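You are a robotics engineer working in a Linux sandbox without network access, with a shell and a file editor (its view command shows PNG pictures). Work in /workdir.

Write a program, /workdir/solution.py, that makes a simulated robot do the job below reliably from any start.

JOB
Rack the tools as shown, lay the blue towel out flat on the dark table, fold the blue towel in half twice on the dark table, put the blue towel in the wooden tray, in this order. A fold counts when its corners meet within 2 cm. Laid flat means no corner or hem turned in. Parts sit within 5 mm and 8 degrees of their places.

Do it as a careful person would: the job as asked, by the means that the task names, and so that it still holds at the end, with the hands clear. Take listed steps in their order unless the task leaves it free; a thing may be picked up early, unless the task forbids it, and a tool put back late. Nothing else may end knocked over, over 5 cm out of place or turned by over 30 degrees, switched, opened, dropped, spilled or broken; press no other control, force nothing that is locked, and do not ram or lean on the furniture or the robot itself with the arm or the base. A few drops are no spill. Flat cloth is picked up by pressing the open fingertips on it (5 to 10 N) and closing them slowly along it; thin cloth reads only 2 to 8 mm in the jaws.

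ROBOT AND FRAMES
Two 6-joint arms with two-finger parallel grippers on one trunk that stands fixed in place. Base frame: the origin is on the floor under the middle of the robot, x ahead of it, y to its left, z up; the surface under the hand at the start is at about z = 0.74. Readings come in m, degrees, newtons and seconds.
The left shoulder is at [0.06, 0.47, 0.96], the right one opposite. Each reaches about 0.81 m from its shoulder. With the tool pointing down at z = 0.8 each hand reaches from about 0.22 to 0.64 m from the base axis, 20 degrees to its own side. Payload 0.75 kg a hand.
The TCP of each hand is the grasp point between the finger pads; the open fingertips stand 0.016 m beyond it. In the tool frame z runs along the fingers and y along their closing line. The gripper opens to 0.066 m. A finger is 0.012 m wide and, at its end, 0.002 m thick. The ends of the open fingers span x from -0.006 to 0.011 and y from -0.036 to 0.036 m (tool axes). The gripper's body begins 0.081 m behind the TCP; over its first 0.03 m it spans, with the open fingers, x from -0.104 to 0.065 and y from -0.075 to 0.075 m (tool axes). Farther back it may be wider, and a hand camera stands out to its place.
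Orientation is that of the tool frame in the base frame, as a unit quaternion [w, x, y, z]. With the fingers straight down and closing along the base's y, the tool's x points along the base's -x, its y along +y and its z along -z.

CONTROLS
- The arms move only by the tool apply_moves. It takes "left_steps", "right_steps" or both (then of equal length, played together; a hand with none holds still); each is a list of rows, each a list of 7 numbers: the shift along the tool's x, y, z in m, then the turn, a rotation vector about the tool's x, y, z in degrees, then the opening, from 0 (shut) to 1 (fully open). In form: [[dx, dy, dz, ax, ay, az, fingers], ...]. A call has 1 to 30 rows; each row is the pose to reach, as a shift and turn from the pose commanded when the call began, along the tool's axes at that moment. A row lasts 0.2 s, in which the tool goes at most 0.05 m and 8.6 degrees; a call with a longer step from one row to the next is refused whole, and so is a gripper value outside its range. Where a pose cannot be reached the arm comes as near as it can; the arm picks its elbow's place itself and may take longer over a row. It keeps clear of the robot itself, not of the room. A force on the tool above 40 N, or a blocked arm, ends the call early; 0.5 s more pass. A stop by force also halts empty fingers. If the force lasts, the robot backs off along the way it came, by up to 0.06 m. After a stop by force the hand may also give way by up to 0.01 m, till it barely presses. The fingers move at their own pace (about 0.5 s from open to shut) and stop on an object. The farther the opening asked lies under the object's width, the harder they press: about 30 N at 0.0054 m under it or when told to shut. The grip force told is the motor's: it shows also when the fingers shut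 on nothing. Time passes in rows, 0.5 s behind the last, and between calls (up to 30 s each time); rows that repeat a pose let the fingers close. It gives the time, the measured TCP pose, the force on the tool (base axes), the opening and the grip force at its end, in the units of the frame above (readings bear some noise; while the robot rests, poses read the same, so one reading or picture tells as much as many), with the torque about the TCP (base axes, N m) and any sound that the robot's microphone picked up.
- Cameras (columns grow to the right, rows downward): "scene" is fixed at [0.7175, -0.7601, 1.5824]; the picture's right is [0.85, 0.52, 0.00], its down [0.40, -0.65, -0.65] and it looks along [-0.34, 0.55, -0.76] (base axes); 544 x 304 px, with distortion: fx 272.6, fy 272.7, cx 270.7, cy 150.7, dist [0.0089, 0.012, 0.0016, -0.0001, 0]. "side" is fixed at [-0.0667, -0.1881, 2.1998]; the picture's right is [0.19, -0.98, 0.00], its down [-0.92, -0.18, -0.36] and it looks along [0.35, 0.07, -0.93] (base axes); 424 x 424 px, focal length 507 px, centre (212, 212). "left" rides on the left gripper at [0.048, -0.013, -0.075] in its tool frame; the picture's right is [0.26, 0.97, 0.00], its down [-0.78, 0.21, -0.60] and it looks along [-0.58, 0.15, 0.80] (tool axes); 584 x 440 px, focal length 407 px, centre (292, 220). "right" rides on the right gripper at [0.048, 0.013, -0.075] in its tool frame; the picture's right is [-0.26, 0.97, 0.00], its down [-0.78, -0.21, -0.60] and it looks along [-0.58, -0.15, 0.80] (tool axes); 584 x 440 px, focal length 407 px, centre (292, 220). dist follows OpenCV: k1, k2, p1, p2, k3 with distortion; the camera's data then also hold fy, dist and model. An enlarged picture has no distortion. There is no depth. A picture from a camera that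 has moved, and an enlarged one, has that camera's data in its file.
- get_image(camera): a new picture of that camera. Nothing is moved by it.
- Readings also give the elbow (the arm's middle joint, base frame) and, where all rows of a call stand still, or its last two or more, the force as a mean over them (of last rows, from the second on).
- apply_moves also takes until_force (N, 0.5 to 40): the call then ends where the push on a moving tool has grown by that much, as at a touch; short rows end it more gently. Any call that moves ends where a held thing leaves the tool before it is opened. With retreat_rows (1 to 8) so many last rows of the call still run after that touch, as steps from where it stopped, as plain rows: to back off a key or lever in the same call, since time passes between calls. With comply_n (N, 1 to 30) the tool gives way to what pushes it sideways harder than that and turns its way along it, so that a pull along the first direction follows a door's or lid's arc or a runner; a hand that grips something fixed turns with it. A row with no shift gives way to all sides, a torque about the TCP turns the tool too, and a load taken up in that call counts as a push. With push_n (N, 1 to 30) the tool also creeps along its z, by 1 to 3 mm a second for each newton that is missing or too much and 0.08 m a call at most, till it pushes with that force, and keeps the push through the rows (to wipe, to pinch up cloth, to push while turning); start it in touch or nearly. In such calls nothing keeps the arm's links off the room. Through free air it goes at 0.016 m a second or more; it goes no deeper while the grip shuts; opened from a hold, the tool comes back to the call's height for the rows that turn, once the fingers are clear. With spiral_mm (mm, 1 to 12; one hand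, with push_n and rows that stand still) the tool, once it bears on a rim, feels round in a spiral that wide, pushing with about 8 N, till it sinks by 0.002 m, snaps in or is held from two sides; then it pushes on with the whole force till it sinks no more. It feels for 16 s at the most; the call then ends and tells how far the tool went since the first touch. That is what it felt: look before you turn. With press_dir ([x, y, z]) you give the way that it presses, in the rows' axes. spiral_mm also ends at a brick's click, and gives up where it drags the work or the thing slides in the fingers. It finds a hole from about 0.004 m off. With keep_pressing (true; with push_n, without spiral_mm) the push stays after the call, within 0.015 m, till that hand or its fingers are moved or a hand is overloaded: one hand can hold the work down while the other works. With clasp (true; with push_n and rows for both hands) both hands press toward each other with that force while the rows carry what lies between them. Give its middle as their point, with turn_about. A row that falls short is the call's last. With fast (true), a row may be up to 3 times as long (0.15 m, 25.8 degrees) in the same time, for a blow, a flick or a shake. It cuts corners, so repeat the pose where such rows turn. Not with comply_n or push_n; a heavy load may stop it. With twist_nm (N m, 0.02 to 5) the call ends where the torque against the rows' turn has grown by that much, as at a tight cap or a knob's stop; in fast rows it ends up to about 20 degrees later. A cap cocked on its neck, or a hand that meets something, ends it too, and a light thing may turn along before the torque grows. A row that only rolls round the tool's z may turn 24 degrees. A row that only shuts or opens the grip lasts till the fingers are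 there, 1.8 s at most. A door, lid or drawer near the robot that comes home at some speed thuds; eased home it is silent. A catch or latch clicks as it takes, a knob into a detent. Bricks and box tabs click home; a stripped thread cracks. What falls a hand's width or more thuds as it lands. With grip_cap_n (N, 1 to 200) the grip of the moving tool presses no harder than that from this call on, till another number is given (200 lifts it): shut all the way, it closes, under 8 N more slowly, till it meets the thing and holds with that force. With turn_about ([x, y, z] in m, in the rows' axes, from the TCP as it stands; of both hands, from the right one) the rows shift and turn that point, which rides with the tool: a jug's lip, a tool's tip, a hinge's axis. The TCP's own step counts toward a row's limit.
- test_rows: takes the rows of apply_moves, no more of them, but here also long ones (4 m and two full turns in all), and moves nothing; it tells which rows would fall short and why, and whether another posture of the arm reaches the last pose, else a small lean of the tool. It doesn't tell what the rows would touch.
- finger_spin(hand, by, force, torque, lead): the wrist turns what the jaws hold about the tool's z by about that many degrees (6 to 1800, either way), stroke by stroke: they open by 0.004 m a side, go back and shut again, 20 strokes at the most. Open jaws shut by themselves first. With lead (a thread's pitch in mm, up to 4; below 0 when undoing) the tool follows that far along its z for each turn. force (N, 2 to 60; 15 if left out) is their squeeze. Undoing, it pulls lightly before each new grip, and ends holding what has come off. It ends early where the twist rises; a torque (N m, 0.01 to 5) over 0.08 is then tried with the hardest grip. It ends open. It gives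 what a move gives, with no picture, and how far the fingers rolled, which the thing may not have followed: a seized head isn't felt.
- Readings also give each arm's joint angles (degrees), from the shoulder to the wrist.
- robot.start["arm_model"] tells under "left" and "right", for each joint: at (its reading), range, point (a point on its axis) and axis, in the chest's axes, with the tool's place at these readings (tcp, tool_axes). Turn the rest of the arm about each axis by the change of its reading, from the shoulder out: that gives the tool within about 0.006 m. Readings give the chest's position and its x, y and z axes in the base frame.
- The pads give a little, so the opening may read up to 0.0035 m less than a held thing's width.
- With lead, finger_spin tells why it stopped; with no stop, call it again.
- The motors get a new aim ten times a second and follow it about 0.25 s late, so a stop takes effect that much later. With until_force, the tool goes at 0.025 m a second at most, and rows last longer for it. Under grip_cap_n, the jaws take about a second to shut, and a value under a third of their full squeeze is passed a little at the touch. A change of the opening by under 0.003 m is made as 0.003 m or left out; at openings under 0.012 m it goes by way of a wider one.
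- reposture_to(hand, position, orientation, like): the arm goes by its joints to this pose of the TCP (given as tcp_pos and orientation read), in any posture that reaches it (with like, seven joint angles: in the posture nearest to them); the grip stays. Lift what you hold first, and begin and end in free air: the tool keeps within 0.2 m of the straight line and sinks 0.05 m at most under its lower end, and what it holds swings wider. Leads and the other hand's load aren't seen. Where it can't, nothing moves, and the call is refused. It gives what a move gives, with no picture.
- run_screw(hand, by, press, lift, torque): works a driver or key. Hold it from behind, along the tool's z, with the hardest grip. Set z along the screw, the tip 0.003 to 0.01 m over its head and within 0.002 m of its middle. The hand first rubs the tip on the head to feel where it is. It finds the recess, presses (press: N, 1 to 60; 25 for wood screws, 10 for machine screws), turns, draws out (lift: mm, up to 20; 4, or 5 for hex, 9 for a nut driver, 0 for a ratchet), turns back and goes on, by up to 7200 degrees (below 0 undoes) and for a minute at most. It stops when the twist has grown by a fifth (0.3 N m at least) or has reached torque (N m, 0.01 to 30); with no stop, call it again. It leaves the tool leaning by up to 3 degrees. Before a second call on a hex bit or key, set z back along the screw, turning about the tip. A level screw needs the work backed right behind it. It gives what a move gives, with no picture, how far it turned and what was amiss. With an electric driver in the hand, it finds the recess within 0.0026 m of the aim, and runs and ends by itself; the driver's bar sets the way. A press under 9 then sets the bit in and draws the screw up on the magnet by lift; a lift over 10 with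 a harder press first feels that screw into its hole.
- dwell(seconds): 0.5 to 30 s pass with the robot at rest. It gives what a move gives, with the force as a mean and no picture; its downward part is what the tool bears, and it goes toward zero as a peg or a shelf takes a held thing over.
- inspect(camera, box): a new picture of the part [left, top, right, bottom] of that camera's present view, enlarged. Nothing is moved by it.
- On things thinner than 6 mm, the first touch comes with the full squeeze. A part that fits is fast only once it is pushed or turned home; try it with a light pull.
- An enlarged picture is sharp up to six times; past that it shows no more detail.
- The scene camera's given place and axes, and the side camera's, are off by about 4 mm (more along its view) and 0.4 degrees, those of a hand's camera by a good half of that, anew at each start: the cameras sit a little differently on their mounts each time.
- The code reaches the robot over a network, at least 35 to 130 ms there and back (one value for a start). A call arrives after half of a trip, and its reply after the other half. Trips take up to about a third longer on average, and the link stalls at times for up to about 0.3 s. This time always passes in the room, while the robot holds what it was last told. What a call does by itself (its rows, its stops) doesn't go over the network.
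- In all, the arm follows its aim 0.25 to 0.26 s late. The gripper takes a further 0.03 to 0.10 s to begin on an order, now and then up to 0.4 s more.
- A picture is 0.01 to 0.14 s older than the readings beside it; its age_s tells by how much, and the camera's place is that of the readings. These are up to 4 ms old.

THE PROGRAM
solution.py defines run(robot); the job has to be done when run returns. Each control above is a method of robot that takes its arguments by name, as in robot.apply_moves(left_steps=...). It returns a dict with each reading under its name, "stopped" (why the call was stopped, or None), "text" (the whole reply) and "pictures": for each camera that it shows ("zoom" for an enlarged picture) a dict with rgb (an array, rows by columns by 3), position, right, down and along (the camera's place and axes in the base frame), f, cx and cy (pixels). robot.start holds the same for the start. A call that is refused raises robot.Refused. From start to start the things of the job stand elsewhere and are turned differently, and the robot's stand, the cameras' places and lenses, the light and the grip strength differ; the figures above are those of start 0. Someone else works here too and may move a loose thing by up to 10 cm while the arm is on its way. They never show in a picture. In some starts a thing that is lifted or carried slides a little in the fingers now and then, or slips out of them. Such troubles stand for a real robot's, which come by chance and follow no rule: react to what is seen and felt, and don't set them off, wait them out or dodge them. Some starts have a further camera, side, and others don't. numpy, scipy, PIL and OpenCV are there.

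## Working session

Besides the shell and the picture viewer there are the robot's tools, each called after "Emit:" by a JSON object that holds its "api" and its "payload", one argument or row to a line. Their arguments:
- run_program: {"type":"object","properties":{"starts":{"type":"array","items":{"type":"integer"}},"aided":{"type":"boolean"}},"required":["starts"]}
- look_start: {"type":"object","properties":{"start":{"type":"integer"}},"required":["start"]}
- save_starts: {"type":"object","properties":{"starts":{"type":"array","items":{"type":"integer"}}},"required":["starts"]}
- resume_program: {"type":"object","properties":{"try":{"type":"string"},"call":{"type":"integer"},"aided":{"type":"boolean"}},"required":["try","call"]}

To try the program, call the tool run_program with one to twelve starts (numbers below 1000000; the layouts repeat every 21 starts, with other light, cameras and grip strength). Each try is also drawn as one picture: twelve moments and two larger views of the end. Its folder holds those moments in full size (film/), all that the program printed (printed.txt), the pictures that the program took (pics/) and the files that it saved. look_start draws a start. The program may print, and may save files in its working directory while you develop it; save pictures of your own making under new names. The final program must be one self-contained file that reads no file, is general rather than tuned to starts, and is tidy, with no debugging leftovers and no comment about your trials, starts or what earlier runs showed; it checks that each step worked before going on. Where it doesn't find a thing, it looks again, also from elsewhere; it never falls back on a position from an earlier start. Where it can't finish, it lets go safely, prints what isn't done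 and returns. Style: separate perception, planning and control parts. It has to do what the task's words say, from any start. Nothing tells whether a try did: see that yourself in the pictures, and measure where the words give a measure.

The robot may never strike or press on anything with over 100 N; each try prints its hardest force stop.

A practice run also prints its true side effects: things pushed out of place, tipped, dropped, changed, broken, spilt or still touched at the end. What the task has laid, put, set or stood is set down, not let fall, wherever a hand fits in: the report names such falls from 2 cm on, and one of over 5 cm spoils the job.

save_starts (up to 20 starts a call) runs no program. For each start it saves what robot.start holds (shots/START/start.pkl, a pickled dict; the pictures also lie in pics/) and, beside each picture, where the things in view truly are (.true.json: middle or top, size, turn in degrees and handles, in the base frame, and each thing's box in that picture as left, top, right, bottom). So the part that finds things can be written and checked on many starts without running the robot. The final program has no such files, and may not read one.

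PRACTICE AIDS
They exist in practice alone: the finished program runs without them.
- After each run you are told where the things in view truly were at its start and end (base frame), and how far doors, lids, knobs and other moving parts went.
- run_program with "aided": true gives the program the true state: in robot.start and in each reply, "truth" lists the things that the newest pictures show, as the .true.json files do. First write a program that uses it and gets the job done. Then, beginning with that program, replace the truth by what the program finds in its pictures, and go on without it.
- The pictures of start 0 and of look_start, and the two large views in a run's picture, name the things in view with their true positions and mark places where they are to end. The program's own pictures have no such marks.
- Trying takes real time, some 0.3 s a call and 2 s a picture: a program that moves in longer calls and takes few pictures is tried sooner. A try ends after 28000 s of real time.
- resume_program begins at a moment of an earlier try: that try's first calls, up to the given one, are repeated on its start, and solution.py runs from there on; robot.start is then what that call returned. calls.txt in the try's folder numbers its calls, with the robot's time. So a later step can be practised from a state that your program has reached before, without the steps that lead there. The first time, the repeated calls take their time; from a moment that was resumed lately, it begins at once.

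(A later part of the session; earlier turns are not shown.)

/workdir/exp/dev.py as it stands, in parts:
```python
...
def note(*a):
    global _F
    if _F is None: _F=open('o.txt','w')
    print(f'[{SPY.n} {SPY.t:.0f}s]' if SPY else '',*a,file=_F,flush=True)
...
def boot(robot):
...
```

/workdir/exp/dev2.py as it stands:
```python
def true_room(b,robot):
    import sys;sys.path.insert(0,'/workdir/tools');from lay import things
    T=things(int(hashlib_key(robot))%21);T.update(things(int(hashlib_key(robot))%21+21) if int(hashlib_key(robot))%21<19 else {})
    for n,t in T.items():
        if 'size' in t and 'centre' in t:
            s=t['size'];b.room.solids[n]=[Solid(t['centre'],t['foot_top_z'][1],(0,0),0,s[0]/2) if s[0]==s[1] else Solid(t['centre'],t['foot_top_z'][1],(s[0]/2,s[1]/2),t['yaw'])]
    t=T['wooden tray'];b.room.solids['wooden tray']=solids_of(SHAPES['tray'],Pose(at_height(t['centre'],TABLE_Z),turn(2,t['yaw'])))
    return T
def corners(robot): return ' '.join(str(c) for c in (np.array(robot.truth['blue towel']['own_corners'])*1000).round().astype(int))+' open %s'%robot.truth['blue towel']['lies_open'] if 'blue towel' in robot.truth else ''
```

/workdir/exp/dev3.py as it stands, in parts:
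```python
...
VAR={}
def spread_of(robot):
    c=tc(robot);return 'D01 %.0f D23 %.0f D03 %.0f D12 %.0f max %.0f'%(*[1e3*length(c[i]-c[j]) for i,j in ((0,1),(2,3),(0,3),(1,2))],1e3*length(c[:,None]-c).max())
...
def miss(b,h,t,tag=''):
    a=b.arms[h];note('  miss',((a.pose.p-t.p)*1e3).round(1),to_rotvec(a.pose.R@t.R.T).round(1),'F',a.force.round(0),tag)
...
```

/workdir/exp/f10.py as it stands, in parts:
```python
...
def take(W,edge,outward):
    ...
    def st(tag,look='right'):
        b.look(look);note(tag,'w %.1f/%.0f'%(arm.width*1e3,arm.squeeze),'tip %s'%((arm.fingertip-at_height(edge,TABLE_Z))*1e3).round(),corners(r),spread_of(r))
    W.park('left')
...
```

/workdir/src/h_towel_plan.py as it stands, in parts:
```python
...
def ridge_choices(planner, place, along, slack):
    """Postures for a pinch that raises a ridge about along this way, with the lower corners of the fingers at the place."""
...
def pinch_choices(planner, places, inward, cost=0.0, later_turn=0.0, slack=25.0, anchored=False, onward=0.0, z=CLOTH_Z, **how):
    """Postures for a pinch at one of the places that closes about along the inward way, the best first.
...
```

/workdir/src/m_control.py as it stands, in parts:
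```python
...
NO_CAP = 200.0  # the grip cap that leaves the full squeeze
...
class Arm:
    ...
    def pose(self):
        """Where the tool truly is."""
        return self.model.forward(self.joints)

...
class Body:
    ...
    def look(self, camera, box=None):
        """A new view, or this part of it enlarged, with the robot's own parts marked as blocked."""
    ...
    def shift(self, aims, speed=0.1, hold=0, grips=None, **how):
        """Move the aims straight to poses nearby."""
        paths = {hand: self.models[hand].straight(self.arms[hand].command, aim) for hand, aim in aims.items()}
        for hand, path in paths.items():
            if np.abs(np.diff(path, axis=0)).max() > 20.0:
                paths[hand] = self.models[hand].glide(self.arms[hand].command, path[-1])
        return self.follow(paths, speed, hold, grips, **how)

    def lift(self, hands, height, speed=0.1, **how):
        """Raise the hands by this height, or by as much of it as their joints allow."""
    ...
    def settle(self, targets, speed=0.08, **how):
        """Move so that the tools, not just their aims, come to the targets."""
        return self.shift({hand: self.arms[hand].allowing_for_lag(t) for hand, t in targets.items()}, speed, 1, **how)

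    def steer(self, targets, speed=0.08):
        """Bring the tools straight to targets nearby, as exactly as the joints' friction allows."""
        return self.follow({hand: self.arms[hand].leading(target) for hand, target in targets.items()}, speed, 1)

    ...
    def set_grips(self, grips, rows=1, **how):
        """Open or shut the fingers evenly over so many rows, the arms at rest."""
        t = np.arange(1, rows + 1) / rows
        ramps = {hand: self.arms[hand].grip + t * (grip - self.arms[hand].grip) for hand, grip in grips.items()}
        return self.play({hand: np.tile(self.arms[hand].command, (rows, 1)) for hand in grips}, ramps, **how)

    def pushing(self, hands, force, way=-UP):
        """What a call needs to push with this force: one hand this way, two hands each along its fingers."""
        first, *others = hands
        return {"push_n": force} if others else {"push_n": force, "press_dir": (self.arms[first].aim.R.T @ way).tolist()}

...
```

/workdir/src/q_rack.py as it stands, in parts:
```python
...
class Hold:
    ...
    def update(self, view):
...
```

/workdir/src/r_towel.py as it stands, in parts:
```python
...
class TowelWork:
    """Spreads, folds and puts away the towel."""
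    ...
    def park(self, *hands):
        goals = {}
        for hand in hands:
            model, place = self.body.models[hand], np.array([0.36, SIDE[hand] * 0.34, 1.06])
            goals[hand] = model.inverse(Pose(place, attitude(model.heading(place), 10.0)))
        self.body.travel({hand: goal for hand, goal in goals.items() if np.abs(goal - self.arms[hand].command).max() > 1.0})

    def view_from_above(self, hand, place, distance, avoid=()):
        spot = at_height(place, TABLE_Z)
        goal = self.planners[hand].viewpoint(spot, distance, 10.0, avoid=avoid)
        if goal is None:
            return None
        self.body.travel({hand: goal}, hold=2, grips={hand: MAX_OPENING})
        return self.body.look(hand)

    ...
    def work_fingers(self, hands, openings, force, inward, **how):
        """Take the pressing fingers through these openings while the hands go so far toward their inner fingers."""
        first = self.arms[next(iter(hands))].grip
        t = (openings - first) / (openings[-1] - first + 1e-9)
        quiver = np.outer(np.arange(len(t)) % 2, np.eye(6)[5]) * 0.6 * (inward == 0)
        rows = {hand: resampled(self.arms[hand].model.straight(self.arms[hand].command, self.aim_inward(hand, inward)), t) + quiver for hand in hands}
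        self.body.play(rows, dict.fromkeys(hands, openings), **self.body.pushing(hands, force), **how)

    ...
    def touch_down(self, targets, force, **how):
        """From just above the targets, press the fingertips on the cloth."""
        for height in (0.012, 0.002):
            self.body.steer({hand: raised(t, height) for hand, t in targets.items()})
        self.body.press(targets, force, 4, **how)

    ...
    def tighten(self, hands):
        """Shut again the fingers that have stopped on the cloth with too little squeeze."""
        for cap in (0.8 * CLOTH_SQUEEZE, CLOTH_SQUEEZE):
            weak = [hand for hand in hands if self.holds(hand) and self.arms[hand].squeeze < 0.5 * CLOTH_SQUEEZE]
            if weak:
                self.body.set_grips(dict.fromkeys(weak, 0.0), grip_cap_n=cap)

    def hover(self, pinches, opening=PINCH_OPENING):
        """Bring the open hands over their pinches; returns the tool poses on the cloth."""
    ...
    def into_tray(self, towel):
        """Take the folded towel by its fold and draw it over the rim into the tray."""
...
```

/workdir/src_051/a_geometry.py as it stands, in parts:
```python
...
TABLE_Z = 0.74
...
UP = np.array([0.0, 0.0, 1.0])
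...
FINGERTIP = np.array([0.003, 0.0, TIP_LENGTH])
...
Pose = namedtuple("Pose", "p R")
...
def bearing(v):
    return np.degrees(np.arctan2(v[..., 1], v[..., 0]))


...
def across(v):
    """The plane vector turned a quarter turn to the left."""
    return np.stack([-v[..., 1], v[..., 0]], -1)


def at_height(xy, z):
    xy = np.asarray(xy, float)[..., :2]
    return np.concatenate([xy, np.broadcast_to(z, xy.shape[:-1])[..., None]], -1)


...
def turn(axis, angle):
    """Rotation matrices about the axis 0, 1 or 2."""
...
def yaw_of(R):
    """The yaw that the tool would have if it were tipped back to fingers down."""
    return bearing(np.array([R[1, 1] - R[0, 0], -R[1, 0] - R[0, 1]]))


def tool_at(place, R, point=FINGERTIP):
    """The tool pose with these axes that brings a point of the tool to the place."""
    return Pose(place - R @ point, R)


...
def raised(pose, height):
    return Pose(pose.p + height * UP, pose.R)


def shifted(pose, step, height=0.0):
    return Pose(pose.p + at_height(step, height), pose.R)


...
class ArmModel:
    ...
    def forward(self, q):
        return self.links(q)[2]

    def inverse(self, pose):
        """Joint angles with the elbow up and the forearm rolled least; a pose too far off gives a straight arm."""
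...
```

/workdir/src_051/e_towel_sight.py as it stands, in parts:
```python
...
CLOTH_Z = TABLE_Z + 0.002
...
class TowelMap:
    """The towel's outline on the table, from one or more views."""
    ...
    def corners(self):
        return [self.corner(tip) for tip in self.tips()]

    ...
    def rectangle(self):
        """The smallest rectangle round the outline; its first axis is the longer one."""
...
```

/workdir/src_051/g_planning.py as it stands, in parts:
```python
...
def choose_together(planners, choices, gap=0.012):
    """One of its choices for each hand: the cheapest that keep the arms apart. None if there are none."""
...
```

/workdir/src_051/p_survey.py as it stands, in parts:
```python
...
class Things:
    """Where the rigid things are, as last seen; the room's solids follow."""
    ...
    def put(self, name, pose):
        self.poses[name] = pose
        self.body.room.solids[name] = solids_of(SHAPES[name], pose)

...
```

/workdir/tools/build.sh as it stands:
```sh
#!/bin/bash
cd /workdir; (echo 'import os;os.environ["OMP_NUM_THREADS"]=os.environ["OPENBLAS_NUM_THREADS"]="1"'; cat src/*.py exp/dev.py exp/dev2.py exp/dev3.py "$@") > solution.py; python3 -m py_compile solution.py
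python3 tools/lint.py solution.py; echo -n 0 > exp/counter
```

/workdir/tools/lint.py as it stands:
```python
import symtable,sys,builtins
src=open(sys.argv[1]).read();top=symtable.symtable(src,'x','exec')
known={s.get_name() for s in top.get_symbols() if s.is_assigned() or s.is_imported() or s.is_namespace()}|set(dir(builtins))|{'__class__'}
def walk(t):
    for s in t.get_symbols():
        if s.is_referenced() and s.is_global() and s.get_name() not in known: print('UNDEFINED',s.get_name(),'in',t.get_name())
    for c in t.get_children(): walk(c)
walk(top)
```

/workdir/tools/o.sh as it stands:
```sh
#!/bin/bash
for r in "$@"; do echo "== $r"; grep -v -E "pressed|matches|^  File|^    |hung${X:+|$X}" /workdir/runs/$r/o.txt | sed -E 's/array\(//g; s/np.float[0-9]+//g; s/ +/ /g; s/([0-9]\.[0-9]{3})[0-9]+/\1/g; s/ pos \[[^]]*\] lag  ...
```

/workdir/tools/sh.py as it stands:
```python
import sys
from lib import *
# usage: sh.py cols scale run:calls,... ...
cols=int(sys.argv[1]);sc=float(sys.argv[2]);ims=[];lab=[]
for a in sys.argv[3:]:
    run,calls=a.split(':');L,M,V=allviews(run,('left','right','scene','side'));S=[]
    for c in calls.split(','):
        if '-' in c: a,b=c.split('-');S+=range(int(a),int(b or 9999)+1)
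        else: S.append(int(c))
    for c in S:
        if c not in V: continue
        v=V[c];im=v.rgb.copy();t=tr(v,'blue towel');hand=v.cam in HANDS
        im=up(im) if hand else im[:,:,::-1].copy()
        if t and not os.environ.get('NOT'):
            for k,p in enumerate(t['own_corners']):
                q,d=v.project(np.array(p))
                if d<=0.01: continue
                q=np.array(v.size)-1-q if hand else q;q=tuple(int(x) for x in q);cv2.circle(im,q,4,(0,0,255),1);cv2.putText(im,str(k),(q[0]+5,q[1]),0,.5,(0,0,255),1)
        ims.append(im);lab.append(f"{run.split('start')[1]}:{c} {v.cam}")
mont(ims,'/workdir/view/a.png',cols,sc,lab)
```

Emit:
{"api": "resume_program", "payload": {
  "try": "054_start98",
  "call": 195,
  "aided": true
}}

```text
start 98: the program ran to its end; ended at 351 s after 22 calls; force stops 0; side effects: none; picture: runs/058_start98/film.png
truly, at the start (base frame, m): tool stand middle [0.61, 0.401, 0.766], turned 94.0 degrees; small shaker middle [0.394, 0.551, 0.789], turned 128.0 degrees; copper jigger middle [0.361, 0.415, 0.776], turned -30.0 degrees; walnut muddler middle [0.629, 0.554, 0.816], turned -174.0 degrees; short bar spoon middle [0.285, 0.377, 0.757], turned -90.0 degrees; strainer top middle [0.457, 0.412, 0.764], turned -64.0 degrees; shaker cap middle [0.456, 0.268, 0.751], turned 134.0 degrees; blue towel middle [0.626, -0.236, 0.76], its own corners [[0.63, -0.317, 0.744], [0.729, -0.297, 0.741], [0.647, -0.232, 0.798], [0.505, -0.258, 0.741]], 23% lying open; dark table top [0.63, 0.1, 0.74], turned -90.0 degrees; wooden tray top [0.372, -0.237, 0.746], turned -88.0 degrees; wooden tray middle [0.372, -0.237, 0.755], turned -88.0 degrees; spoon rest middle [0.285, 0.382, 0.748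], turned -90.0 degrees
truly, at the end (base frame, m): tool stand middle [0.61, 0.401, 0.766], turned 94.0 degrees; small shaker middle [0.394, 0.551, 0.789], turned 128.0 degrees; copper jigger middle [0.361, 0.415, 0.776], turned -30.0 degrees; walnut muddler middle [0.629, 0.554, 0.816], turned -174.0 degrees; short bar spoon middle [0.285, 0.377, 0.757], turned -90.0 degrees; strainer top middle [0.457, 0.412, 0.764], turned -64.0 degrees; shaker cap middle [0.505, 0.522, 0.751], turned 135.0 degrees; blue towel middle [0.381, -0.215, 0.758], its own corners [[0.327, -0.178, 0.753], [0.356, -0.103, 0.777], [0.459, -0.084, 0.759], [0.399, -0.144, 0.747]], 29% lying open; dark table top [0.63, 0.1, 0.74], turned -90.0 degrees; wooden tray top [0.372, -0.237, 0.746], turned -88.0 degrees; wooden tray middle [0.372, -0.237, 0.755], turned -88.0 degrees; spoon rest middle [0.285, 0.382, 0.748], turned -90.0 degrees
wall 105 cpu 0
```

```bash
cd /workdir; R=$(ls runs | tail -1); W=260 tools/o.sh $R | head -14; cd tools;  rm -f ../view/a.png; python sh.py 3 0.8 $R:1-32 2>&1 | tail -3
```

```text
== 058_start98
[0 319s] tray est-true [0. 0. 0.] tilt .0/0
[2 322s] 21 180
[4 323s] over w 55.5/0 tip [-19. 2. 37.] [306 -92 745] [308 -85 743] [307 -88] [310 -89] open .27 D01 8 D23 3 D03 6 D12 3 max 8
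[7 327s] miss [1.5 .8 -1.3] [.4 -.3 -.2] F [-4. -6. 7.] 
[8 327s] down w 55.5/0 tip [-17. 1. 7.] [308 -92 745] [309 -85 743] [308 -87] [311 -89] open .27 D01 7 D23 4 D03 6 D12 2 max 7
[10 330s] shut w 2.3/20 tip [-16. 6. 5.] [325 -91 746] [316 -81 743] [314 -84] [318 -86] open .24 D01 14 D23 5 D03 10 D12 4 max 14
[14 339s] tray .002 [330 31 802] [373 28] [502 32] [390 -39] open .18 D01 75 D23 133 D03 111 D12 129 max 182
[17 344s] tray [327 -178 753] [356 -103 778] [459 -83 761] [399 -144 747] open .29 D01 84 D23 87 D03 80 D12 106 max 163
[22 351s] TRAY [.248 .183] [327 -178 753] [356 -103 777] [459 -84 759] [399 -144 747] open .29 D01 84 D23 86 D03 80 D12 106 max 162
```

View /workdir/view/a.png

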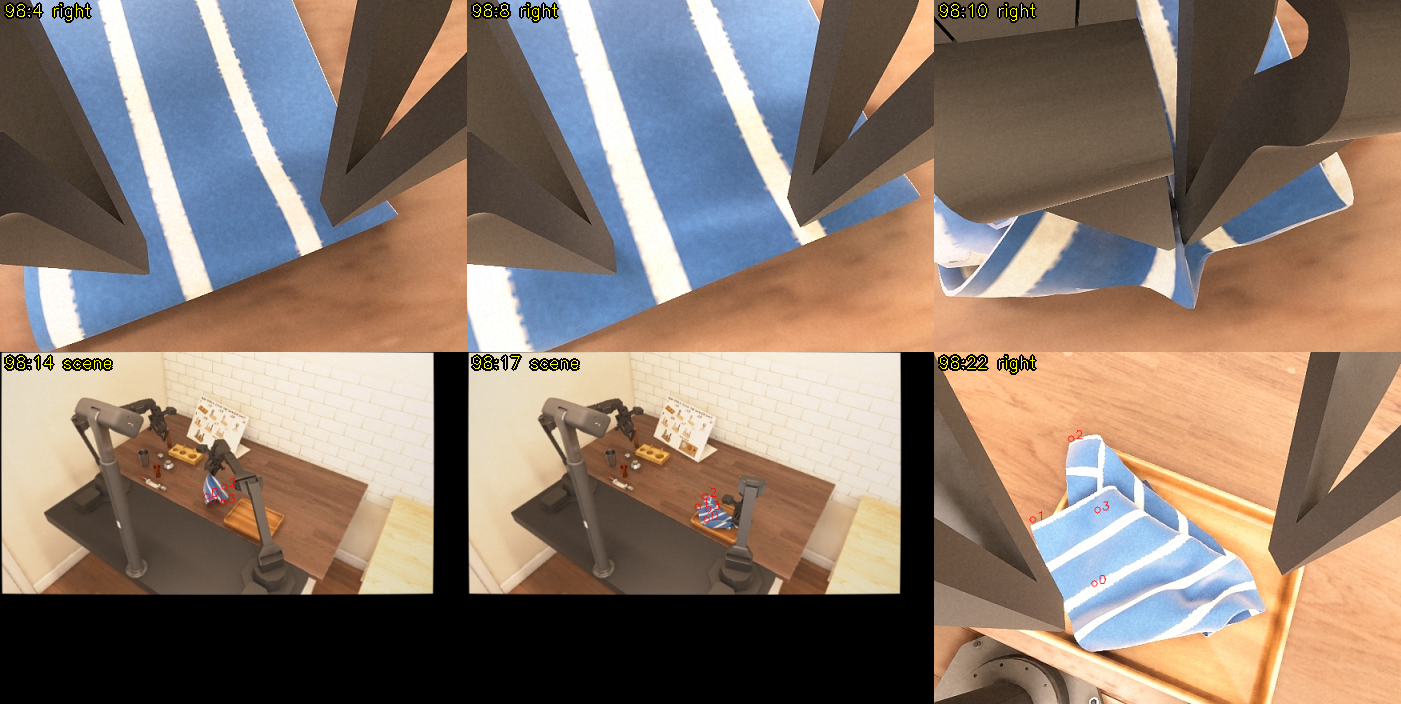

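```bash
cd /workdir; cat > exp/f11.py <<'EOF'
TMAX=520
def take(W,edge,outward):
    b=W.body;arm=W.arms['right'];r=b.robot;op=VAR['op'];L=VAR['lean']
    def st(tag,look='right'):
        b.look(look);note(tag,'w %.1f/%.0f'%(arm.width*1e3,arm.squeeze),'tip %s'%((arm.fingertip-at_height(edge,TABLE_Z))*1e3).round(),corners(r),spread_of(r))
    ch={'right':pinch_choices(W.planners['right'],edge+(VAR['out']-op/2)*outward,-outward,slack=0.,other=False)}
    if VAR['pin']: ch['left']=pinch_choices(W.planners['left'],edge-.16*outward,outward,slack=90.,other=False)
    else: W.park('left')
    found=choose_together(W.planners,ch,.035)
    T=W.hover(found,op);note([round(np.degrees(np.arccos(-t.R[2,2]))) for t in T.values()],[round(yaw_of(t.R)) for t in T.values()])
    if VAR['pin']:
        b.set_grips({'left':.02},grip_cap_n=NO_CAP);b.settle({'left':raised(T['left'],.028)})
        W.touch_down({'left':raised(T['left'],.003)},8.,keep_pressing=True)
    t=T['right'];t=tool_at(t.p+t.R@FINGERTIP+(op/2*np.sin(np.radians(L))-.002)*UP,turn(2,bearing(outward))@turn(1,L)@turn(2,-bearing(outward))@t.R)
    b.settle({'right':raised(t,.028)})
    W.touch_down({'right':t},VAR['F']);miss(b,'right',t);st('down')
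    for d in VAR['push']:
        b.shift({'right':shifted(arm.aim,-d*outward)},.04,1,**b.pushing(['right'],VAR['F']));st('pushed')
    for o in VAR['gaps']:
        W.work_fingers(['right'],np.append(np.linspace(arm.grip,o,5)[1:],[o]*(3 if o==0 else 1)),VAR['F'],VAR['in'],grip_cap_n=VAR['sq']);st('shut')
    W.tighten(['right'])
    if VAR['pin']: b.lift(['left'],.09);W.park('left')
    return outward
def main(robot):
    b,_=boot(robot);T=true_room(b,robot);X=Things(b);W=TowelWork(b,X);W.place=np.array(T['blue towel']['centre'][:2])
    t=T['wooden tray'];b.room.solids.pop('wooden tray');X.put('tray',Pose(at_height(t['centre'],TABLE_Z),turn(2,t['yaw'])));X.sight_again=lambda n:True
    VAR.update(out=.010,op=.066,lean=10.,F=3.,sq=20.,pin=False,push=(.03,.02),gaps=(.03,0.),tray=((-.25,.19),(-.20,.15),(-.12,.085),(-.05,.05),(.055,.028)));VAR['in']=0.
    W.take_packet=lambda towel:take(W,np.array([.484,-.004]),np.array([1.,0.]))
    W.into_tray(None);W.place=np.array(t['centre'][:2]);v=W.view_from_above('right',W.place,.35);note('TRAY',TowelMap([v],CLOTH_Z+.009).rectangle().size,corners(robot),spread_of(robot))
EOF
tools/build.sh exp/f11.py
cat > tools/last.sh <<'EOF'
#!/bin/bash
cd /workdir; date; R=$(ls runs | tail -1); W=${W:-260} tools/o.sh $R | head -${N:-24}; cd tools;  rm -f ../view/a.png; python sh.py ${C:-4} ${S:-0.62} $R:${1:-1-99} 2>&1 | tail -3
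EOF
chmod +x tools/last.sh
```

```text
(no output)
```

Emit:
{"api": "resume_program", "payload": {
  "try": "054_start98",
  "call": 195,
  "aided": true
}}

```text
start 98: the program ran to its end; ended at 357 s after 27 calls; force stops 0; side effects: none; picture: runs/059_start98/film.png
truly, at the start (base frame, m): tool stand middle [0.61, 0.401, 0.766], turned 94.0 degrees; small shaker middle [0.394, 0.551, 0.789], turned 128.0 degrees; copper jigger middle [0.361, 0.415, 0.776], turned -30.0 degrees; walnut muddler middle [0.629, 0.554, 0.816], turned -174.0 degrees; short bar spoon middle [0.285, 0.377, 0.757], turned -90.0 degrees; strainer top middle [0.457, 0.412, 0.764], turned -64.0 degrees; shaker cap middle [0.456, 0.268, 0.751], turned 134.0 degrees; blue towel middle [0.626, -0.236, 0.76], its own corners [[0.63, -0.317, 0.744], [0.729, -0.297, 0.741], [0.647, -0.232, 0.798], [0.505, -0.258, 0.741]], 23% lying open; dark table top [0.63, 0.1, 0.74], turned -90.0 degrees; wooden tray top [0.372, -0.237, 0.746], turned -88.0 degrees; wooden tray middle [0.372, -0.237, 0.755], turned -88.0 degrees; spoon rest middle [0.285, 0.382, 0.748], turned -90.0 degrees
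truly, at the end (base frame, m): tool stand middle [0.61, 0.401, 0.766], turned 94.0 degrees; small shaker middle [0.394, 0.551, 0.789], turned 128.0 degrees; copper jigger middle [0.361, 0.415, 0.776], turned -30.0 degrees; walnut muddler middle [0.629, 0.554, 0.816], turned -174.0 degrees; short bar spoon middle [0.285, 0.377, 0.757], turned -90.0 degrees; strainer top middle [0.457, 0.412, 0.764], turned -64.0 degrees; shaker cap middle [0.505, 0.522, 0.751], turned 135.0 degrees; blue towel middle [0.385, -0.195, 0.758], its own corners [[0.33, -0.149, 0.748], [0.283, -0.097, 0.759], [0.52, -0.099, 0.741], [0.311, -0.152, 0.747]], 36% lying open; dark table top [0.63, 0.1, 0.74], turned -90.0 degrees; wooden tray top [0.372, -0.237, 0.746], turned -88.0 degrees; wooden tray middle [0.372, -0.237, 0.755], turned -88.0 degrees; spoon rest middle [0.285, 0.382, 0.748], turned -90.0 degrees
wall 128 cpu 1
```

```bash
/workdir/tools/last.sh
```

```text
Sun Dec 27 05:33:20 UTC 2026
== 059_start98
[0 319s] tray est-true [0. 0. 0.] tilt .0/0
[2 324s] [24] [90]
[6 328s] miss [-.7 -.7 2.7] [.2 .2 -.1] F [-1. -0. 6.] 
[7 328s] down w 65.4/0 tip [-24. -3. 8.] [306 -92 745] [308 -85 743] [307 -88] [310 -89] open .27 D01 8 D23 3 D03 6 D12 3 max 8
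[9 330s] pushed w 66.1/2 tip [-38. -10. 8.] [306 -92 745] [308 -85 743] [307 -88] [310 -89] open .27 D01 8 D23 3 D03 6 D12 3 max 8
[11 332s] pushed w 66.1/2 tip [-51. -14. 8.] [306 -92 745] [308 -85 743] [307 -88] [310 -89] open .25 D01 8 D23 3 D03 6 D12 3 max 8
[13 334s] shut w 31.5/2 tip [-55. -15. 5.] [290 -91 745] [292 -83 743] [291 -86] [294 -88] open .25 D01 8 D23 4 D03 6 D12 3 max 8
[15 336s] shut w 11.8/17 tip [-72. -4. 5.] [283 -93 746] [276 -85 744] [275 -87] [279 -89] open .24 D01 11 D23 5 D03 8 D12 3 max 11
[19 344s] tray .002 [327 -17 765] [352 -9] [445 15] [305 -27 766] open .17 D01 36 D23 148 D03 24 D12 96 max 148
[22 350s] tray [330 -149 748] [283 -97 759] [520 -99] [311 -152 747] open .35 D01 71 D23 216 D03 19 D12 238 max 238
[27 357s] TRAY [.301 .162] [330 -149 748] [283 -97 759] [520 -99] [311 -152 747] open .36 D01 71 D23 216 D03 19 D12 238 max 238
```

View /workdir/view/a.png

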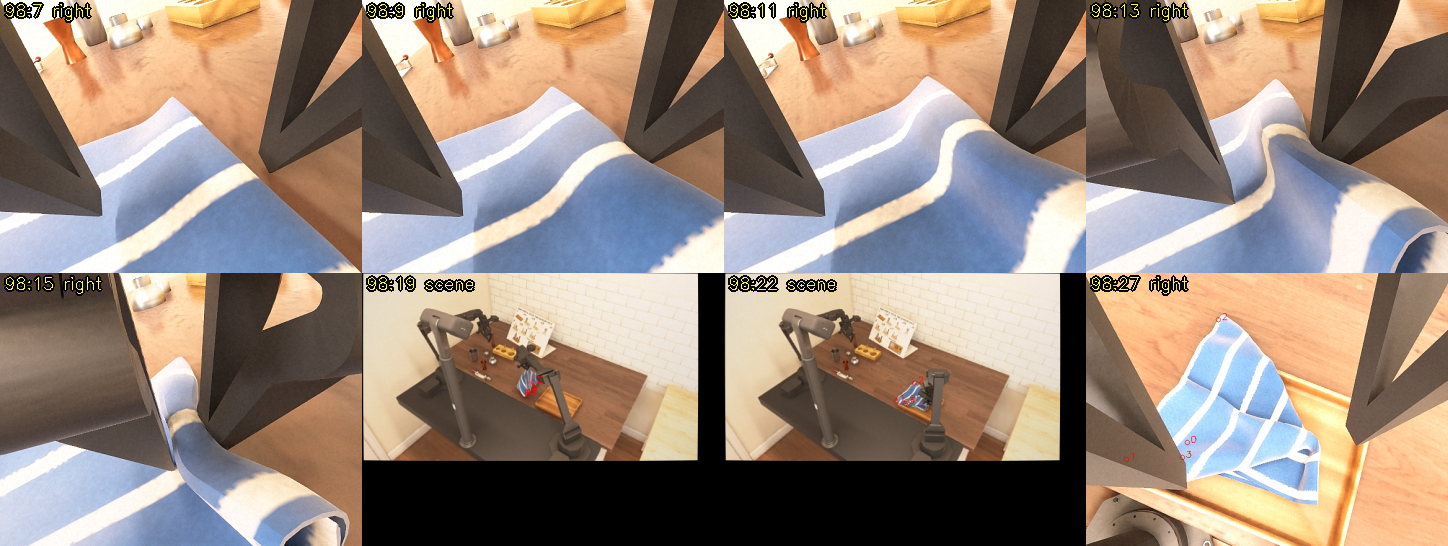

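```bash
cd /workdir; sed -i 's/pin=False,push=(.03,.02)/pin=True,push=(.04,.025)/; s/edge-.16\*outward/edge-.14*outward/' exp/f11.py; tools/build.sh exp/f11.py
```

```text
(no output)
```

Emit:
{"api": "resume_program", "payload": {
  "try": "054_start98",
  "call": 195,
  "aided": true
}}

```text
start 98: the program ran to its end; ended at 319 s after 0 calls; force stops 0; side effects: none; picture: runs/060_start98/film.png
truly, at the start (base frame, m): tool stand middle [0.61, 0.401, 0.766], turned 94.0 degrees; small shaker middle [0.394, 0.551, 0.789], turned 128.0 degrees; copper jigger middle [0.361, 0.415, 0.776], turned -30.0 degrees; walnut muddler middle [0.629, 0.554, 0.816], turned -174.0 degrees; short bar spoon middle [0.285, 0.377, 0.757], turned -90.0 degrees; strainer top middle [0.457, 0.412, 0.764], turned -64.0 degrees; shaker cap middle [0.456, 0.268, 0.751], turned 134.0 degrees; blue towel middle [0.626, -0.236, 0.76], its own corners [[0.63, -0.317, 0.744], [0.729, -0.297, 0.741], [0.647, -0.232, 0.798], [0.505, -0.258, 0.741]], 23% lying open; dark table top [0.63, 0.1, 0.74], turned -90.0 degrees; wooden tray top [0.372, -0.237, 0.746], turned -88.0 degrees; wooden tray middle [0.372, -0.237, 0.755], turned -88.0 degrees; spoon rest middle [0.285, 0.382, 0.748], turned -90.0 degrees
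truly, at the end (base frame, m): tool stand middle [0.61, 0.401, 0.766], turned 94.0 degrees; small shaker middle [0.394, 0.551, 0.789], turned 128.0 degrees; copper jigger middle [0.361, 0.415, 0.776], turned -30.0 degrees; walnut muddler middle [0.629, 0.554, 0.816], turned -174.0 degrees; short bar spoon middle [0.285, 0.377, 0.757], turned -90.0 degrees; strainer top middle [0.457, 0.412, 0.764], turned -64.0 degrees; shaker cap middle [0.505, 0.522, 0.751], turned 135.0 degrees; blue towel middle [0.388, -0.017, 0.744], its own corners [[0.306, -0.092, 0.745], [0.308, -0.085, 0.743], [0.307, -0.088, 0.742], [0.31, -0.089, 0.741]], 27% lying open; dark table top [0.63, 0.1, 0.74], turned -90.0 degrees; wooden tray top [0.372, -0.237, 0.746], turned -88.0 degrees; spoon rest middle [0.285, 0.382, 0.748], turned -90.0 degrees; wooden tray middle [0.372, -0.237, 0.755], turned -88.0 degrees
W.hover(found,op);note([round(np.degrees(np.arccos(-t.R[2,2]))) for t in T.values()],[round(yaw_of(t.R)) for t in T.values()])
  File "solution.py", line 2307, in hover
    raise Slip
<run_path>.Slip

wall 0 cpu 0
```

```bash
/workdir/tools/last.sh
```

```text
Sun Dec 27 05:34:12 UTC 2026
== 060_start98
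[0 319s] tray est-true [0. 0. 0.] tilt .0/0
[0 319s] no pinch plan
[0 319s] Traceback most recent call last:
<run_path>.Slip

  File "/workdir/tools/mont.py", line 5, in mont
    h=max(i.shape[0] for i in ims);w=max(i.shape[1] for i in ims)
ValueError: max() iterable argument is empty
```

View /workdir/view/a.png

```text
The path /workdir/view/a.png does not exist. Please provide a valid path.
```

```bash
cd /workdir; python - <<'EOF'
s=open('exp/f11.py').read()
s=s.replace("ch['left']=pinch_choices(W.planners['left'],edge-.14*outward,outward,slack=90.,other=False)","ch['left']=ridge_choices(W.planners['left'],edge-VAR['pin']*outward+.02*across(outward),outward,40.)")
s=s.replace("    found=choose_together(W.planners,ch,.035)\n","""    m=W.planners['right'].model;sh=lambda c,d:c._replace(posture=m.inverse(shifted(m.forward(c.posture),d*outward)))
    found=choose_together(W.planners,{**ch,'right':[sh(c,-.045) for c in ch['right']]},.025);found['right']=sh(found['right'],.045)
""")
s=s.replace("pin=True","pin=.16")
open('exp/f11.py','w').write(s)
EOF
tools/build.sh exp/f11.py; cat tools/fk.py | head -40; grep -n "def across" -A3 src/a_geometry.py
```

```text
import sys,os,traceback
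from fake import Fake
import numpy as np
n=int(sys.argv[1]);d=f'/tmp/smoke_start{n}';os.makedirs(d,exist_ok=True);os.chdir(d)
g={'__name__':'sol'};exec(compile(open('/workdir/solution.py').read(),'solution.py','exec'),g)
F=Fake(n%21);g['told']=g['corners']=g['spread_of']=g['corners_now']=lambda *r:'';g['boot']=lambda r:(g['Body'](r),None);g['note']=lambda *a:print(*a)
g['TowelWork'].holds=lambda s,h:s.arms[h].grip==0
try: g['main'](F)
except Exception: print(traceback.format_exc()[-600:])
76:def across(v):
77-    """The plane vector turned a quarter turn to the left."""
78-    return np.stack([-v[..., 1], v[..., 0]], -1)
79-
```

Emit:
{"api": "resume_program", "payload": {
  "try": "054_start98",
  "call": 195,
  "aided": true
}}

```text
start 98: the program ran to its end; ended at 370 s after 37 calls; force stops 0; side effects: none; picture: runs/061_start98/film.png
truly, at the start (base frame, m): tool stand middle [0.61, 0.401, 0.766], turned 94.0 degrees; small shaker middle [0.394, 0.551, 0.789], turned 128.0 degrees; copper jigger middle [0.361, 0.415, 0.776], turned -30.0 degrees; walnut muddler middle [0.629, 0.554, 0.816], turned -174.0 degrees; short bar spoon middle [0.285, 0.377, 0.757], turned -90.0 degrees; strainer top middle [0.457, 0.412, 0.764], turned -64.0 degrees; shaker cap middle [0.456, 0.268, 0.751], turned 134.0 degrees; blue towel middle [0.626, -0.236, 0.76], its own corners [[0.63, -0.317, 0.744], [0.729, -0.297, 0.741], [0.647, -0.232, 0.798], [0.505, -0.258, 0.741]], 23% lying open; dark table top [0.63, 0.1, 0.74], turned -90.0 degrees; wooden tray top [0.372, -0.237, 0.746], turned -88.0 degrees; wooden tray middle [0.372, -0.237, 0.755], turned -88.0 degrees; spoon rest middle [0.285, 0.382, 0.748], turned -90.0 degrees
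truly, at the end (base frame, m): tool stand middle [0.61, 0.401, 0.766], turned 94.0 degrees; small shaker middle [0.394, 0.551, 0.789], turned 128.0 degrees; copper jigger middle [0.361, 0.415, 0.776], turned -30.0 degrees; walnut muddler middle [0.629, 0.554, 0.816], turned -174.0 degrees; short bar spoon middle [0.285, 0.377, 0.757], turned -90.0 degrees; strainer top middle [0.457, 0.412, 0.764], turned -64.0 degrees; shaker cap middle [0.505, 0.522, 0.751], turned 135.0 degrees; blue towel middle [0.366, -0.244, 0.75], its own corners [[0.277, -0.194, 0.747], [0.298, -0.161, 0.752], [0.288, -0.161, 0.748], [0.289, -0.16, 0.747]], 28% lying open; dark table top [0.63, 0.1, 0.74], turned -90.0 degrees; wooden tray top [0.372, -0.237, 0.746], turned -88.0 degrees; wooden tray middle [0.372, -0.237, 0.755], turned -88.0 degrees; spoon rest middle [0.285, 0.382, 0.748], turned -90.0 degrees
wall 197 cpu 1
```

```bash
/workdir/tools/last.sh
```

```text
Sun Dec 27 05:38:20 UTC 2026
== 061_start98
[0 319s] tray est-true [0. 0. 0.] tilt .0/0
[4 326s] [36 30] [0 90]
[13 336s] miss [1.4 .7 2.8] [.5 -.1 -.1] F [-5. -5. 6.] 
[14 336s] down w 64.6/0 tip [-22. -3. 9.] [309 -95 745] [310 -87 743] [309 -90] [312 -91] open .27 D01 8 D23 3 D03 6 D12 3 max 8
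[16 338s] pushed w 66.1/1 tip [-41. -10. 8.] [309 -95 745] [310 -88 743] [309 -90] [313 -92] open .26 D01 7 D23 5 D03 6 D12 2 max 7
[18 340s] pushed w 66.1/1 tip [-57. -14. 8.] [308 -96 745] [310 -88 743] [308 -91] [312 -92] open .25 D01 8 D23 4 D03 7 D12 4 max 8
[20 342s] shut w 31.9/2 tip [-62. -14. 6.] [304 -95 745] [306 -87 743] [305 -90] [308 -92] open .22 D01 8 D23 4 D03 6 D12 3 max 8
[22 345s] shut w 3.0/21 tip [-84. 1. 6.] [304 -95 746] [306 -88 743] [305 -91] [309 -92] open .18 D01 8 D23 4 D03 8 D12 3 max 8
[29 358s] tray .003 [299 -16 804] [304 -2 775] [295 -24 770] [300 -27 768] open .08 D01 33 D23 6 D03 38 D12 24 max 38
[32 364s] tray [277 -194 747] [298 -161 751] [288 -161 748] [289 -160 747] open .24 D01 39 D23 2 D03 36 D12 10 max 39
[37 370s] TRAY [.200 .155] [277 -194 747] [298 -161 752] [288 -161 748] [289 -160 747] open .28 D01 39 D23 2 D03 36 D12 11 max 39
```

View /workdir/view/a.png

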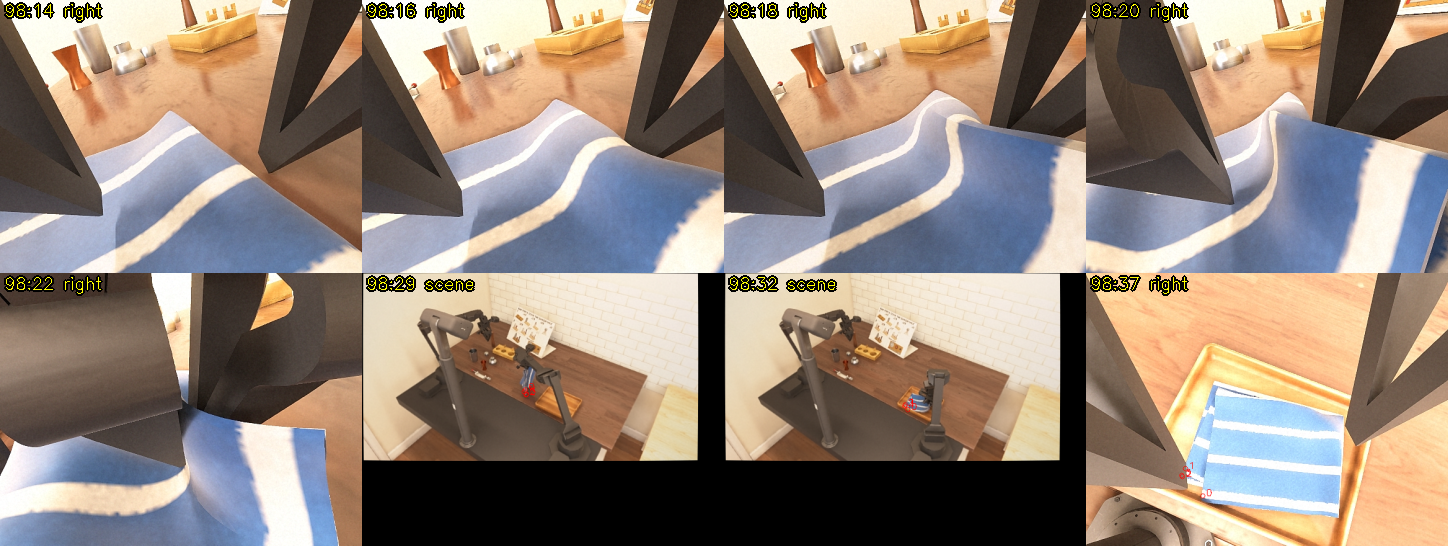

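```bash
cd /workdir; cat > exp/f12.py <<'EOF'
TMAX=520
def take(W,edge,outward):
    b=W.body;arm=W.arms['right'];r=b.robot;op=VAR['op'];L=VAR['lean']
    def st(tag,look='right'):
        b.look(look);note(tag,'w %.1f/%.0f'%(arm.width*1e3,arm.squeeze),'tip %s'%((arm.fingertip-at_height(edge,TABLE_Z))*1e3).round(),corners(r),spread_of(r))
    ch={'right':pinch_choices(W.planners['right'],edge+(VAR['out']-op/2)*outward+VAR['side']*across(outward),-outward,slack=0.,other=False)}
    ch['left']=ridge_choices(W.planners['left'],edge-VAR['pin']*outward+.02*across(outward),outward,40.)
    m=W.planners['right'].model;sh=lambda c,d:c._replace(posture=m.inverse(shifted(m.forward(c.posture),d*outward)))
    found=choose_together(W.planners,{**ch,'right':[sh(c,-VAR['push']) for c in ch['right']]},.025);found['right']=sh(found['right'],VAR['push'])
    T=W.hover(found,op);note([round(np.degrees(np.arccos(-t.R[2,2]))) for t in T.values()],[round(yaw_of(t.R)) for t in T.values()])
    t=T['right'];t=tool_at(t.p+t.R@FINGERTIP+(op/2*np.sin(np.radians(L))-.002)*UP,turn(2,bearing(outward))@turn(1,L)@turn(2,-bearing(outward))@t.R)
    b.set_grips({'left':.02},grip_cap_n=NO_CAP);b.settle({'left':raised(T['left'],.028),'right':raised(t,.028)})
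    W.touch_down({'left':raised(T['left'],.003)},8.,keep_pressing=True)
    W.touch_down({'right':t},4.);miss(b,'right',t);st('down')
    t=Pose(at_height(t.p,arm.pose.p[2]),t.R)
    b.steer({'right':shifted(t,-.003*outward,VAR['h1'])},.04)
    b.steer({'right':shifted(t,-VAR['push']*outward,VAR['h1'])},.04);st('pushed')
    b.set_grips({'right':.030},3,grip_cap_n=NO_CAP);st('half')
    b.steer({'right':shifted(t,-VAR['push']*outward,VAR['h2'])},.04)
    b.set_grips({'right':0.},6,grip_cap_n=VAR['sq']);W.tighten(['right']);st('shut')
    b.lift(['left'],.09);W.park('left')
    return outward
def main(robot):
    b,_=boot(robot);T=true_room(b,robot);X=Things(b);W=TowelWork(b,X);W.place=np.array(T['blue towel']['centre'][:2])
    t=T['wooden tray'];b.room.solids.pop('wooden tray');X.put('tray',Pose(at_height(t['centre'],TABLE_Z),turn(2,t['yaw'])));X.sight_again=lambda n:True
    VAR.update(out=.010,side=-.005,op=.056,lean=11.,sq=18.,pin=.15,push=.028,h1=.0015,h2=.004,tray=((-.25,.20),(-.20,.155),(-.12,.085),(-.05,.05),(.06,.028)))
    W.take_packet=lambda towel:take(W,np.array([.484,-.004]),np.array([1.,0.]))
    W.into_tray(None);W.place=np.array(t['centre'][:2]);v=W.view_from_above('right',W.place,.35);note('TRAY',TowelMap([v],CLOTH_Z+.009).rectangle().size,corners(robot),spread_of(robot))
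EOF
tools/build.sh exp/f12.py; cd tools; python fk.py 98 2>&1 | cut -c1-200 | tail -5
```

```text
half w 30.0/0 tip [-46.  -7.  13.]  
shut w 4.0/0 tip [-47. -12.  -2.]  
tray 0.004  
tray  
TRAY [0.1847 0.1345]  
```

Emit:
{"api": "resume_program", "payload": {
  "try": "054_start98",
  "call": 195,
  "aided": true
}}

```text
start 98: the program ran to its end; ended at 375 s after 36 calls; force stops 0; side effects: none; picture: runs/062_start98/film.png
truly, at the start (base frame, m): tool stand middle [0.61, 0.401, 0.766], turned 94.0 degrees; small shaker middle [0.394, 0.551, 0.789], turned 128.0 degrees; copper jigger middle [0.361, 0.415, 0.776], turned -30.0 degrees; walnut muddler middle [0.629, 0.554, 0.816], turned -174.0 degrees; short bar spoon middle [0.285, 0.377, 0.757], turned -90.0 degrees; strainer top middle [0.457, 0.412, 0.764], turned -64.0 degrees; shaker cap middle [0.456, 0.268, 0.751], turned 134.0 degrees; blue towel middle [0.626, -0.236, 0.76], its own corners [[0.63, -0.317, 0.744], [0.729, -0.297, 0.741], [0.647, -0.232, 0.798], [0.505, -0.258, 0.741]], 23% lying open; dark table top [0.63, 0.1, 0.74], turned -90.0 degrees; wooden tray top [0.372, -0.237, 0.746], turned -88.0 degrees; wooden tray middle [0.372, -0.237, 0.755], turned -88.0 degrees; spoon rest middle [0.285, 0.382, 0.748], turned -90.0 degrees
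truly, at the end (base frame, m): tool stand middle [0.61, 0.401, 0.766], turned 94.0 degrees; small shaker middle [0.394, 0.551, 0.789], turned 128.0 degrees; copper jigger middle [0.361, 0.415, 0.776], turned -30.0 degrees; walnut muddler middle [0.629, 0.554, 0.816], turned -174.0 degrees; short bar spoon middle [0.285, 0.377, 0.757], turned -90.0 degrees; strainer top middle [0.457, 0.412, 0.764], turned -64.0 degrees; shaker cap middle [0.505, 0.522, 0.751], turned 135.0 degrees; blue towel middle [0.359, -0.236, 0.751], its own corners [[0.268, -0.208, 0.785], [0.291, -0.153, 0.751], [0.282, -0.153, 0.748], [0.283, -0.153, 0.747]], 29% lying open; dark table top [0.63, 0.1, 0.74], turned -90.0 degrees; wooden tray top [0.372, -0.237, 0.746], turned -88.0 degrees; wooden tray middle [0.372, -0.237, 0.755], turned -88.0 degrees; spoon rest middle [0.285, 0.382, 0.748], turned -90.0 degrees
wall 151 cpu 1
```

```bash
/workdir/tools/last.sh
```

```text
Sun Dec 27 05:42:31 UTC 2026
== 062_start98
[0 319s] tray est-true [0. 0. 0.] tilt .0/0
[4 326s] [30 36] [0 90]
[12 335s] miss [1.2 -0. 3.6] [.1 -0. -.3] F [-6. -6. 5.] 
[13 335s] down w 55.1/0 tip [-17. -9. 9.] [308 -95 745] [310 -87 743] [308 -90] [312 -91] open .27 D01 8 D23 4 D03 7 D12 4 max 8
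[16 338s] pushed w 55.5/0 tip [-45. -9. 15.] [308 -95 745] [309 -87 743] [308 -90] [311 -91] open .25 D01 8 D23 3 D03 6 D12 3 max 8
[18 340s] half w 3.0/0 tip [-47. -10. 14.] [307 -95 745] [309 -87 743] [307 -90] [311 -91] open .24 D01 8 D23 4 D03 7 D12 4 max 8
[21 349s] shut w 3.0/17 tip [-49. -8. 10.] [317 -93 746] [308 -87 743] [306 -90] [309 -91] open .21 D01 11 D23 3 D03 10 D12 4 max 12
[28 362s] tray .003 [264 2 821] [303 -9 774] [303 -27 770] [303 -34 774] open .09 D01 62 D23 8 D03 71 D12 18 max 71
[31 368s] tray [268 -208 785] [291 -153 751] [282 -153 748] [283 -153 747] open .27 D01 69 D23 1 D03 69 D12 9 max 69
[36 374s] TRAY [.195 .176] [268 -208 785] [291 -153 751] [282 -153 748] [283 -153 747] open .29 D01 69 D23 1 D03 69 D12 9 max 69
```

View /workdir/view/a.png

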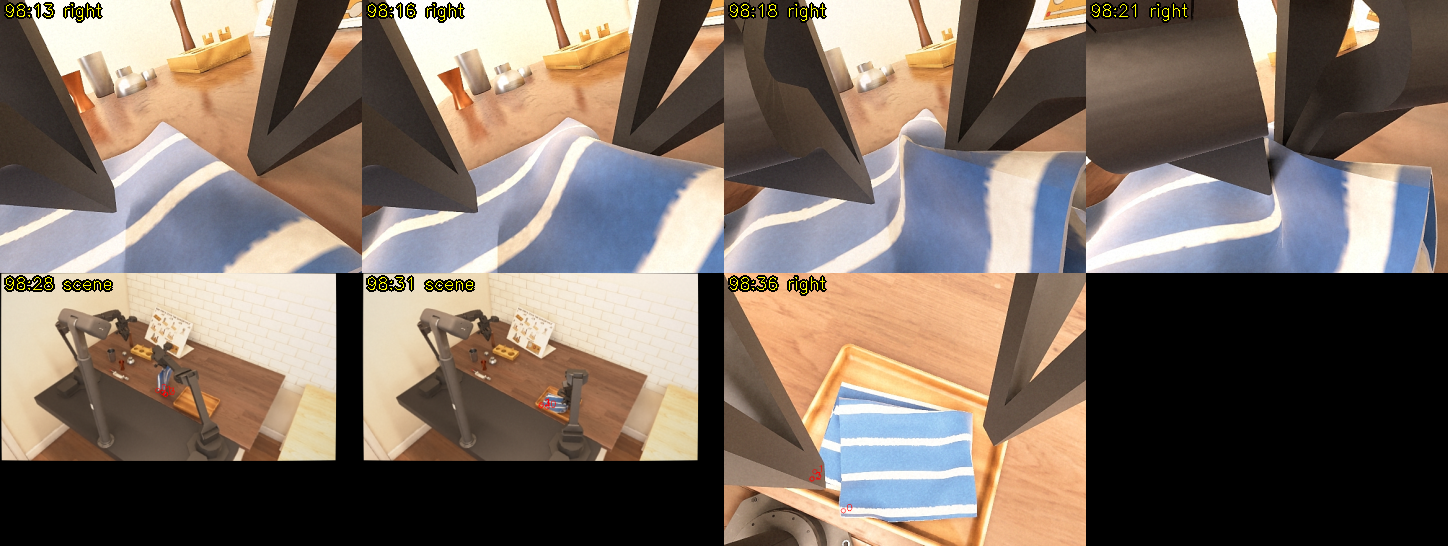

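```bash
cd /workdir; python - <<'EOF'
s=open('exp/f12.py').read()
s=s.replace("""    b.set_grips({'right':.030},3,grip_cap_n=NO_CAP);st('half')
    b.steer({'right':shifted(t,-VAR['push']*outward,VAR['h2'])},.04)
    b.set_grips({'right':0.},6,grip_cap_n=VAR['sq']);W.tighten(['right']);st('shut')
""","""    b.set_grips({'right':.014},4,grip_cap_n=NO_CAP);st('half')
    b.set_grips({'right':0.},2,grip_cap_n=VAR['light']);st('light')
    for d,h in VAR['pull']:
        b.steer({'right':shifted(t,d*outward,h)},.03);st('pulled')
    b.set_grips({'right':0.},2,grip_cap_n=VAR['sq']);W.tighten(['right']);st('shut')
""").replace("push=.028,h1=.0015,h2=.004","push=.034,h1=-.001,light=3.,pull=((-.020,.010),(-.008,.018))")
open('exp/f12.py','w').write(s)
EOF
tools/build.sh exp/f12.py
```

```text
(no output)
```

Emit:
{"api": "resume_program", "payload": {
  "try": "054_start98",
  "call": 195,
  "aided": true
}}

```text
start 98: the program ran to its end; ended at 374 s after 41 calls; force stops 0; side effects: none; picture: runs/063_start98/film.png
truly, at the start (base frame, m): tool stand middle [0.61, 0.401, 0.766], turned 94.0 degrees; small shaker middle [0.394, 0.551, 0.789], turned 128.0 degrees; copper jigger middle [0.361, 0.415, 0.776], turned -30.0 degrees; walnut muddler middle [0.629, 0.554, 0.816], turned -174.0 degrees; short bar spoon middle [0.285, 0.377, 0.757], turned -90.0 degrees; strainer top middle [0.457, 0.412, 0.764], turned -64.0 degrees; shaker cap middle [0.456, 0.268, 0.751], turned 134.0 degrees; blue towel middle [0.626, -0.236, 0.76], its own corners [[0.63, -0.317, 0.744], [0.729, -0.297, 0.741], [0.647, -0.232, 0.798], [0.505, -0.258, 0.741]], 23% lying open; dark table top [0.63, 0.1, 0.74], turned -90.0 degrees; wooden tray top [0.372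, -0.237, 0.746], turned -88.0 degrees; wooden tray middle [0.372, -0.237, 0.755], turned -88.0 degrees; spoon rest middle [0.285, 0.382, 0.748], turned -90.0 degrees
truly, at the end (base frame, m): tool stand middle [0.61, 0.401, 0.766], turned 94.0 degrees; small shaker middle [0.394, 0.551, 0.789], turned 128.0 degrees; copper jigger middle [0.361, 0.415, 0.776], turned -30.0 degrees; walnut muddler middle [0.629, 0.554, 0.816], turned -174.0 degrees; short bar spoon middle [0.285, 0.377, 0.757], turned -90.0 degrees; strainer top middle [0.457, 0.412, 0.764], turned -64.0 degrees; shaker cap middle [0.505, 0.522, 0.751], turned 135.0 degrees; blue towel middle [0.373, -0.246, 0.75], its own corners [[0.3, -0.18, 0.753], [0.306, -0.18, 0.75], [0.302, -0.149, 0.749], [0.302, -0.15, 0.747]], 27% lying open; dark table top [0.63, 0.1, 0.74], turned -90.0 degrees; wooden tray top [0.372, -0.237, 0.746], turned -88.0 degrees; wooden tray middle [0.372, -0.237, 0.755], turned -88.0 degrees; spoon rest middle [0.285, 0.382, 0.748], turned -90.0 degrees
wall 166 cpu 1
```

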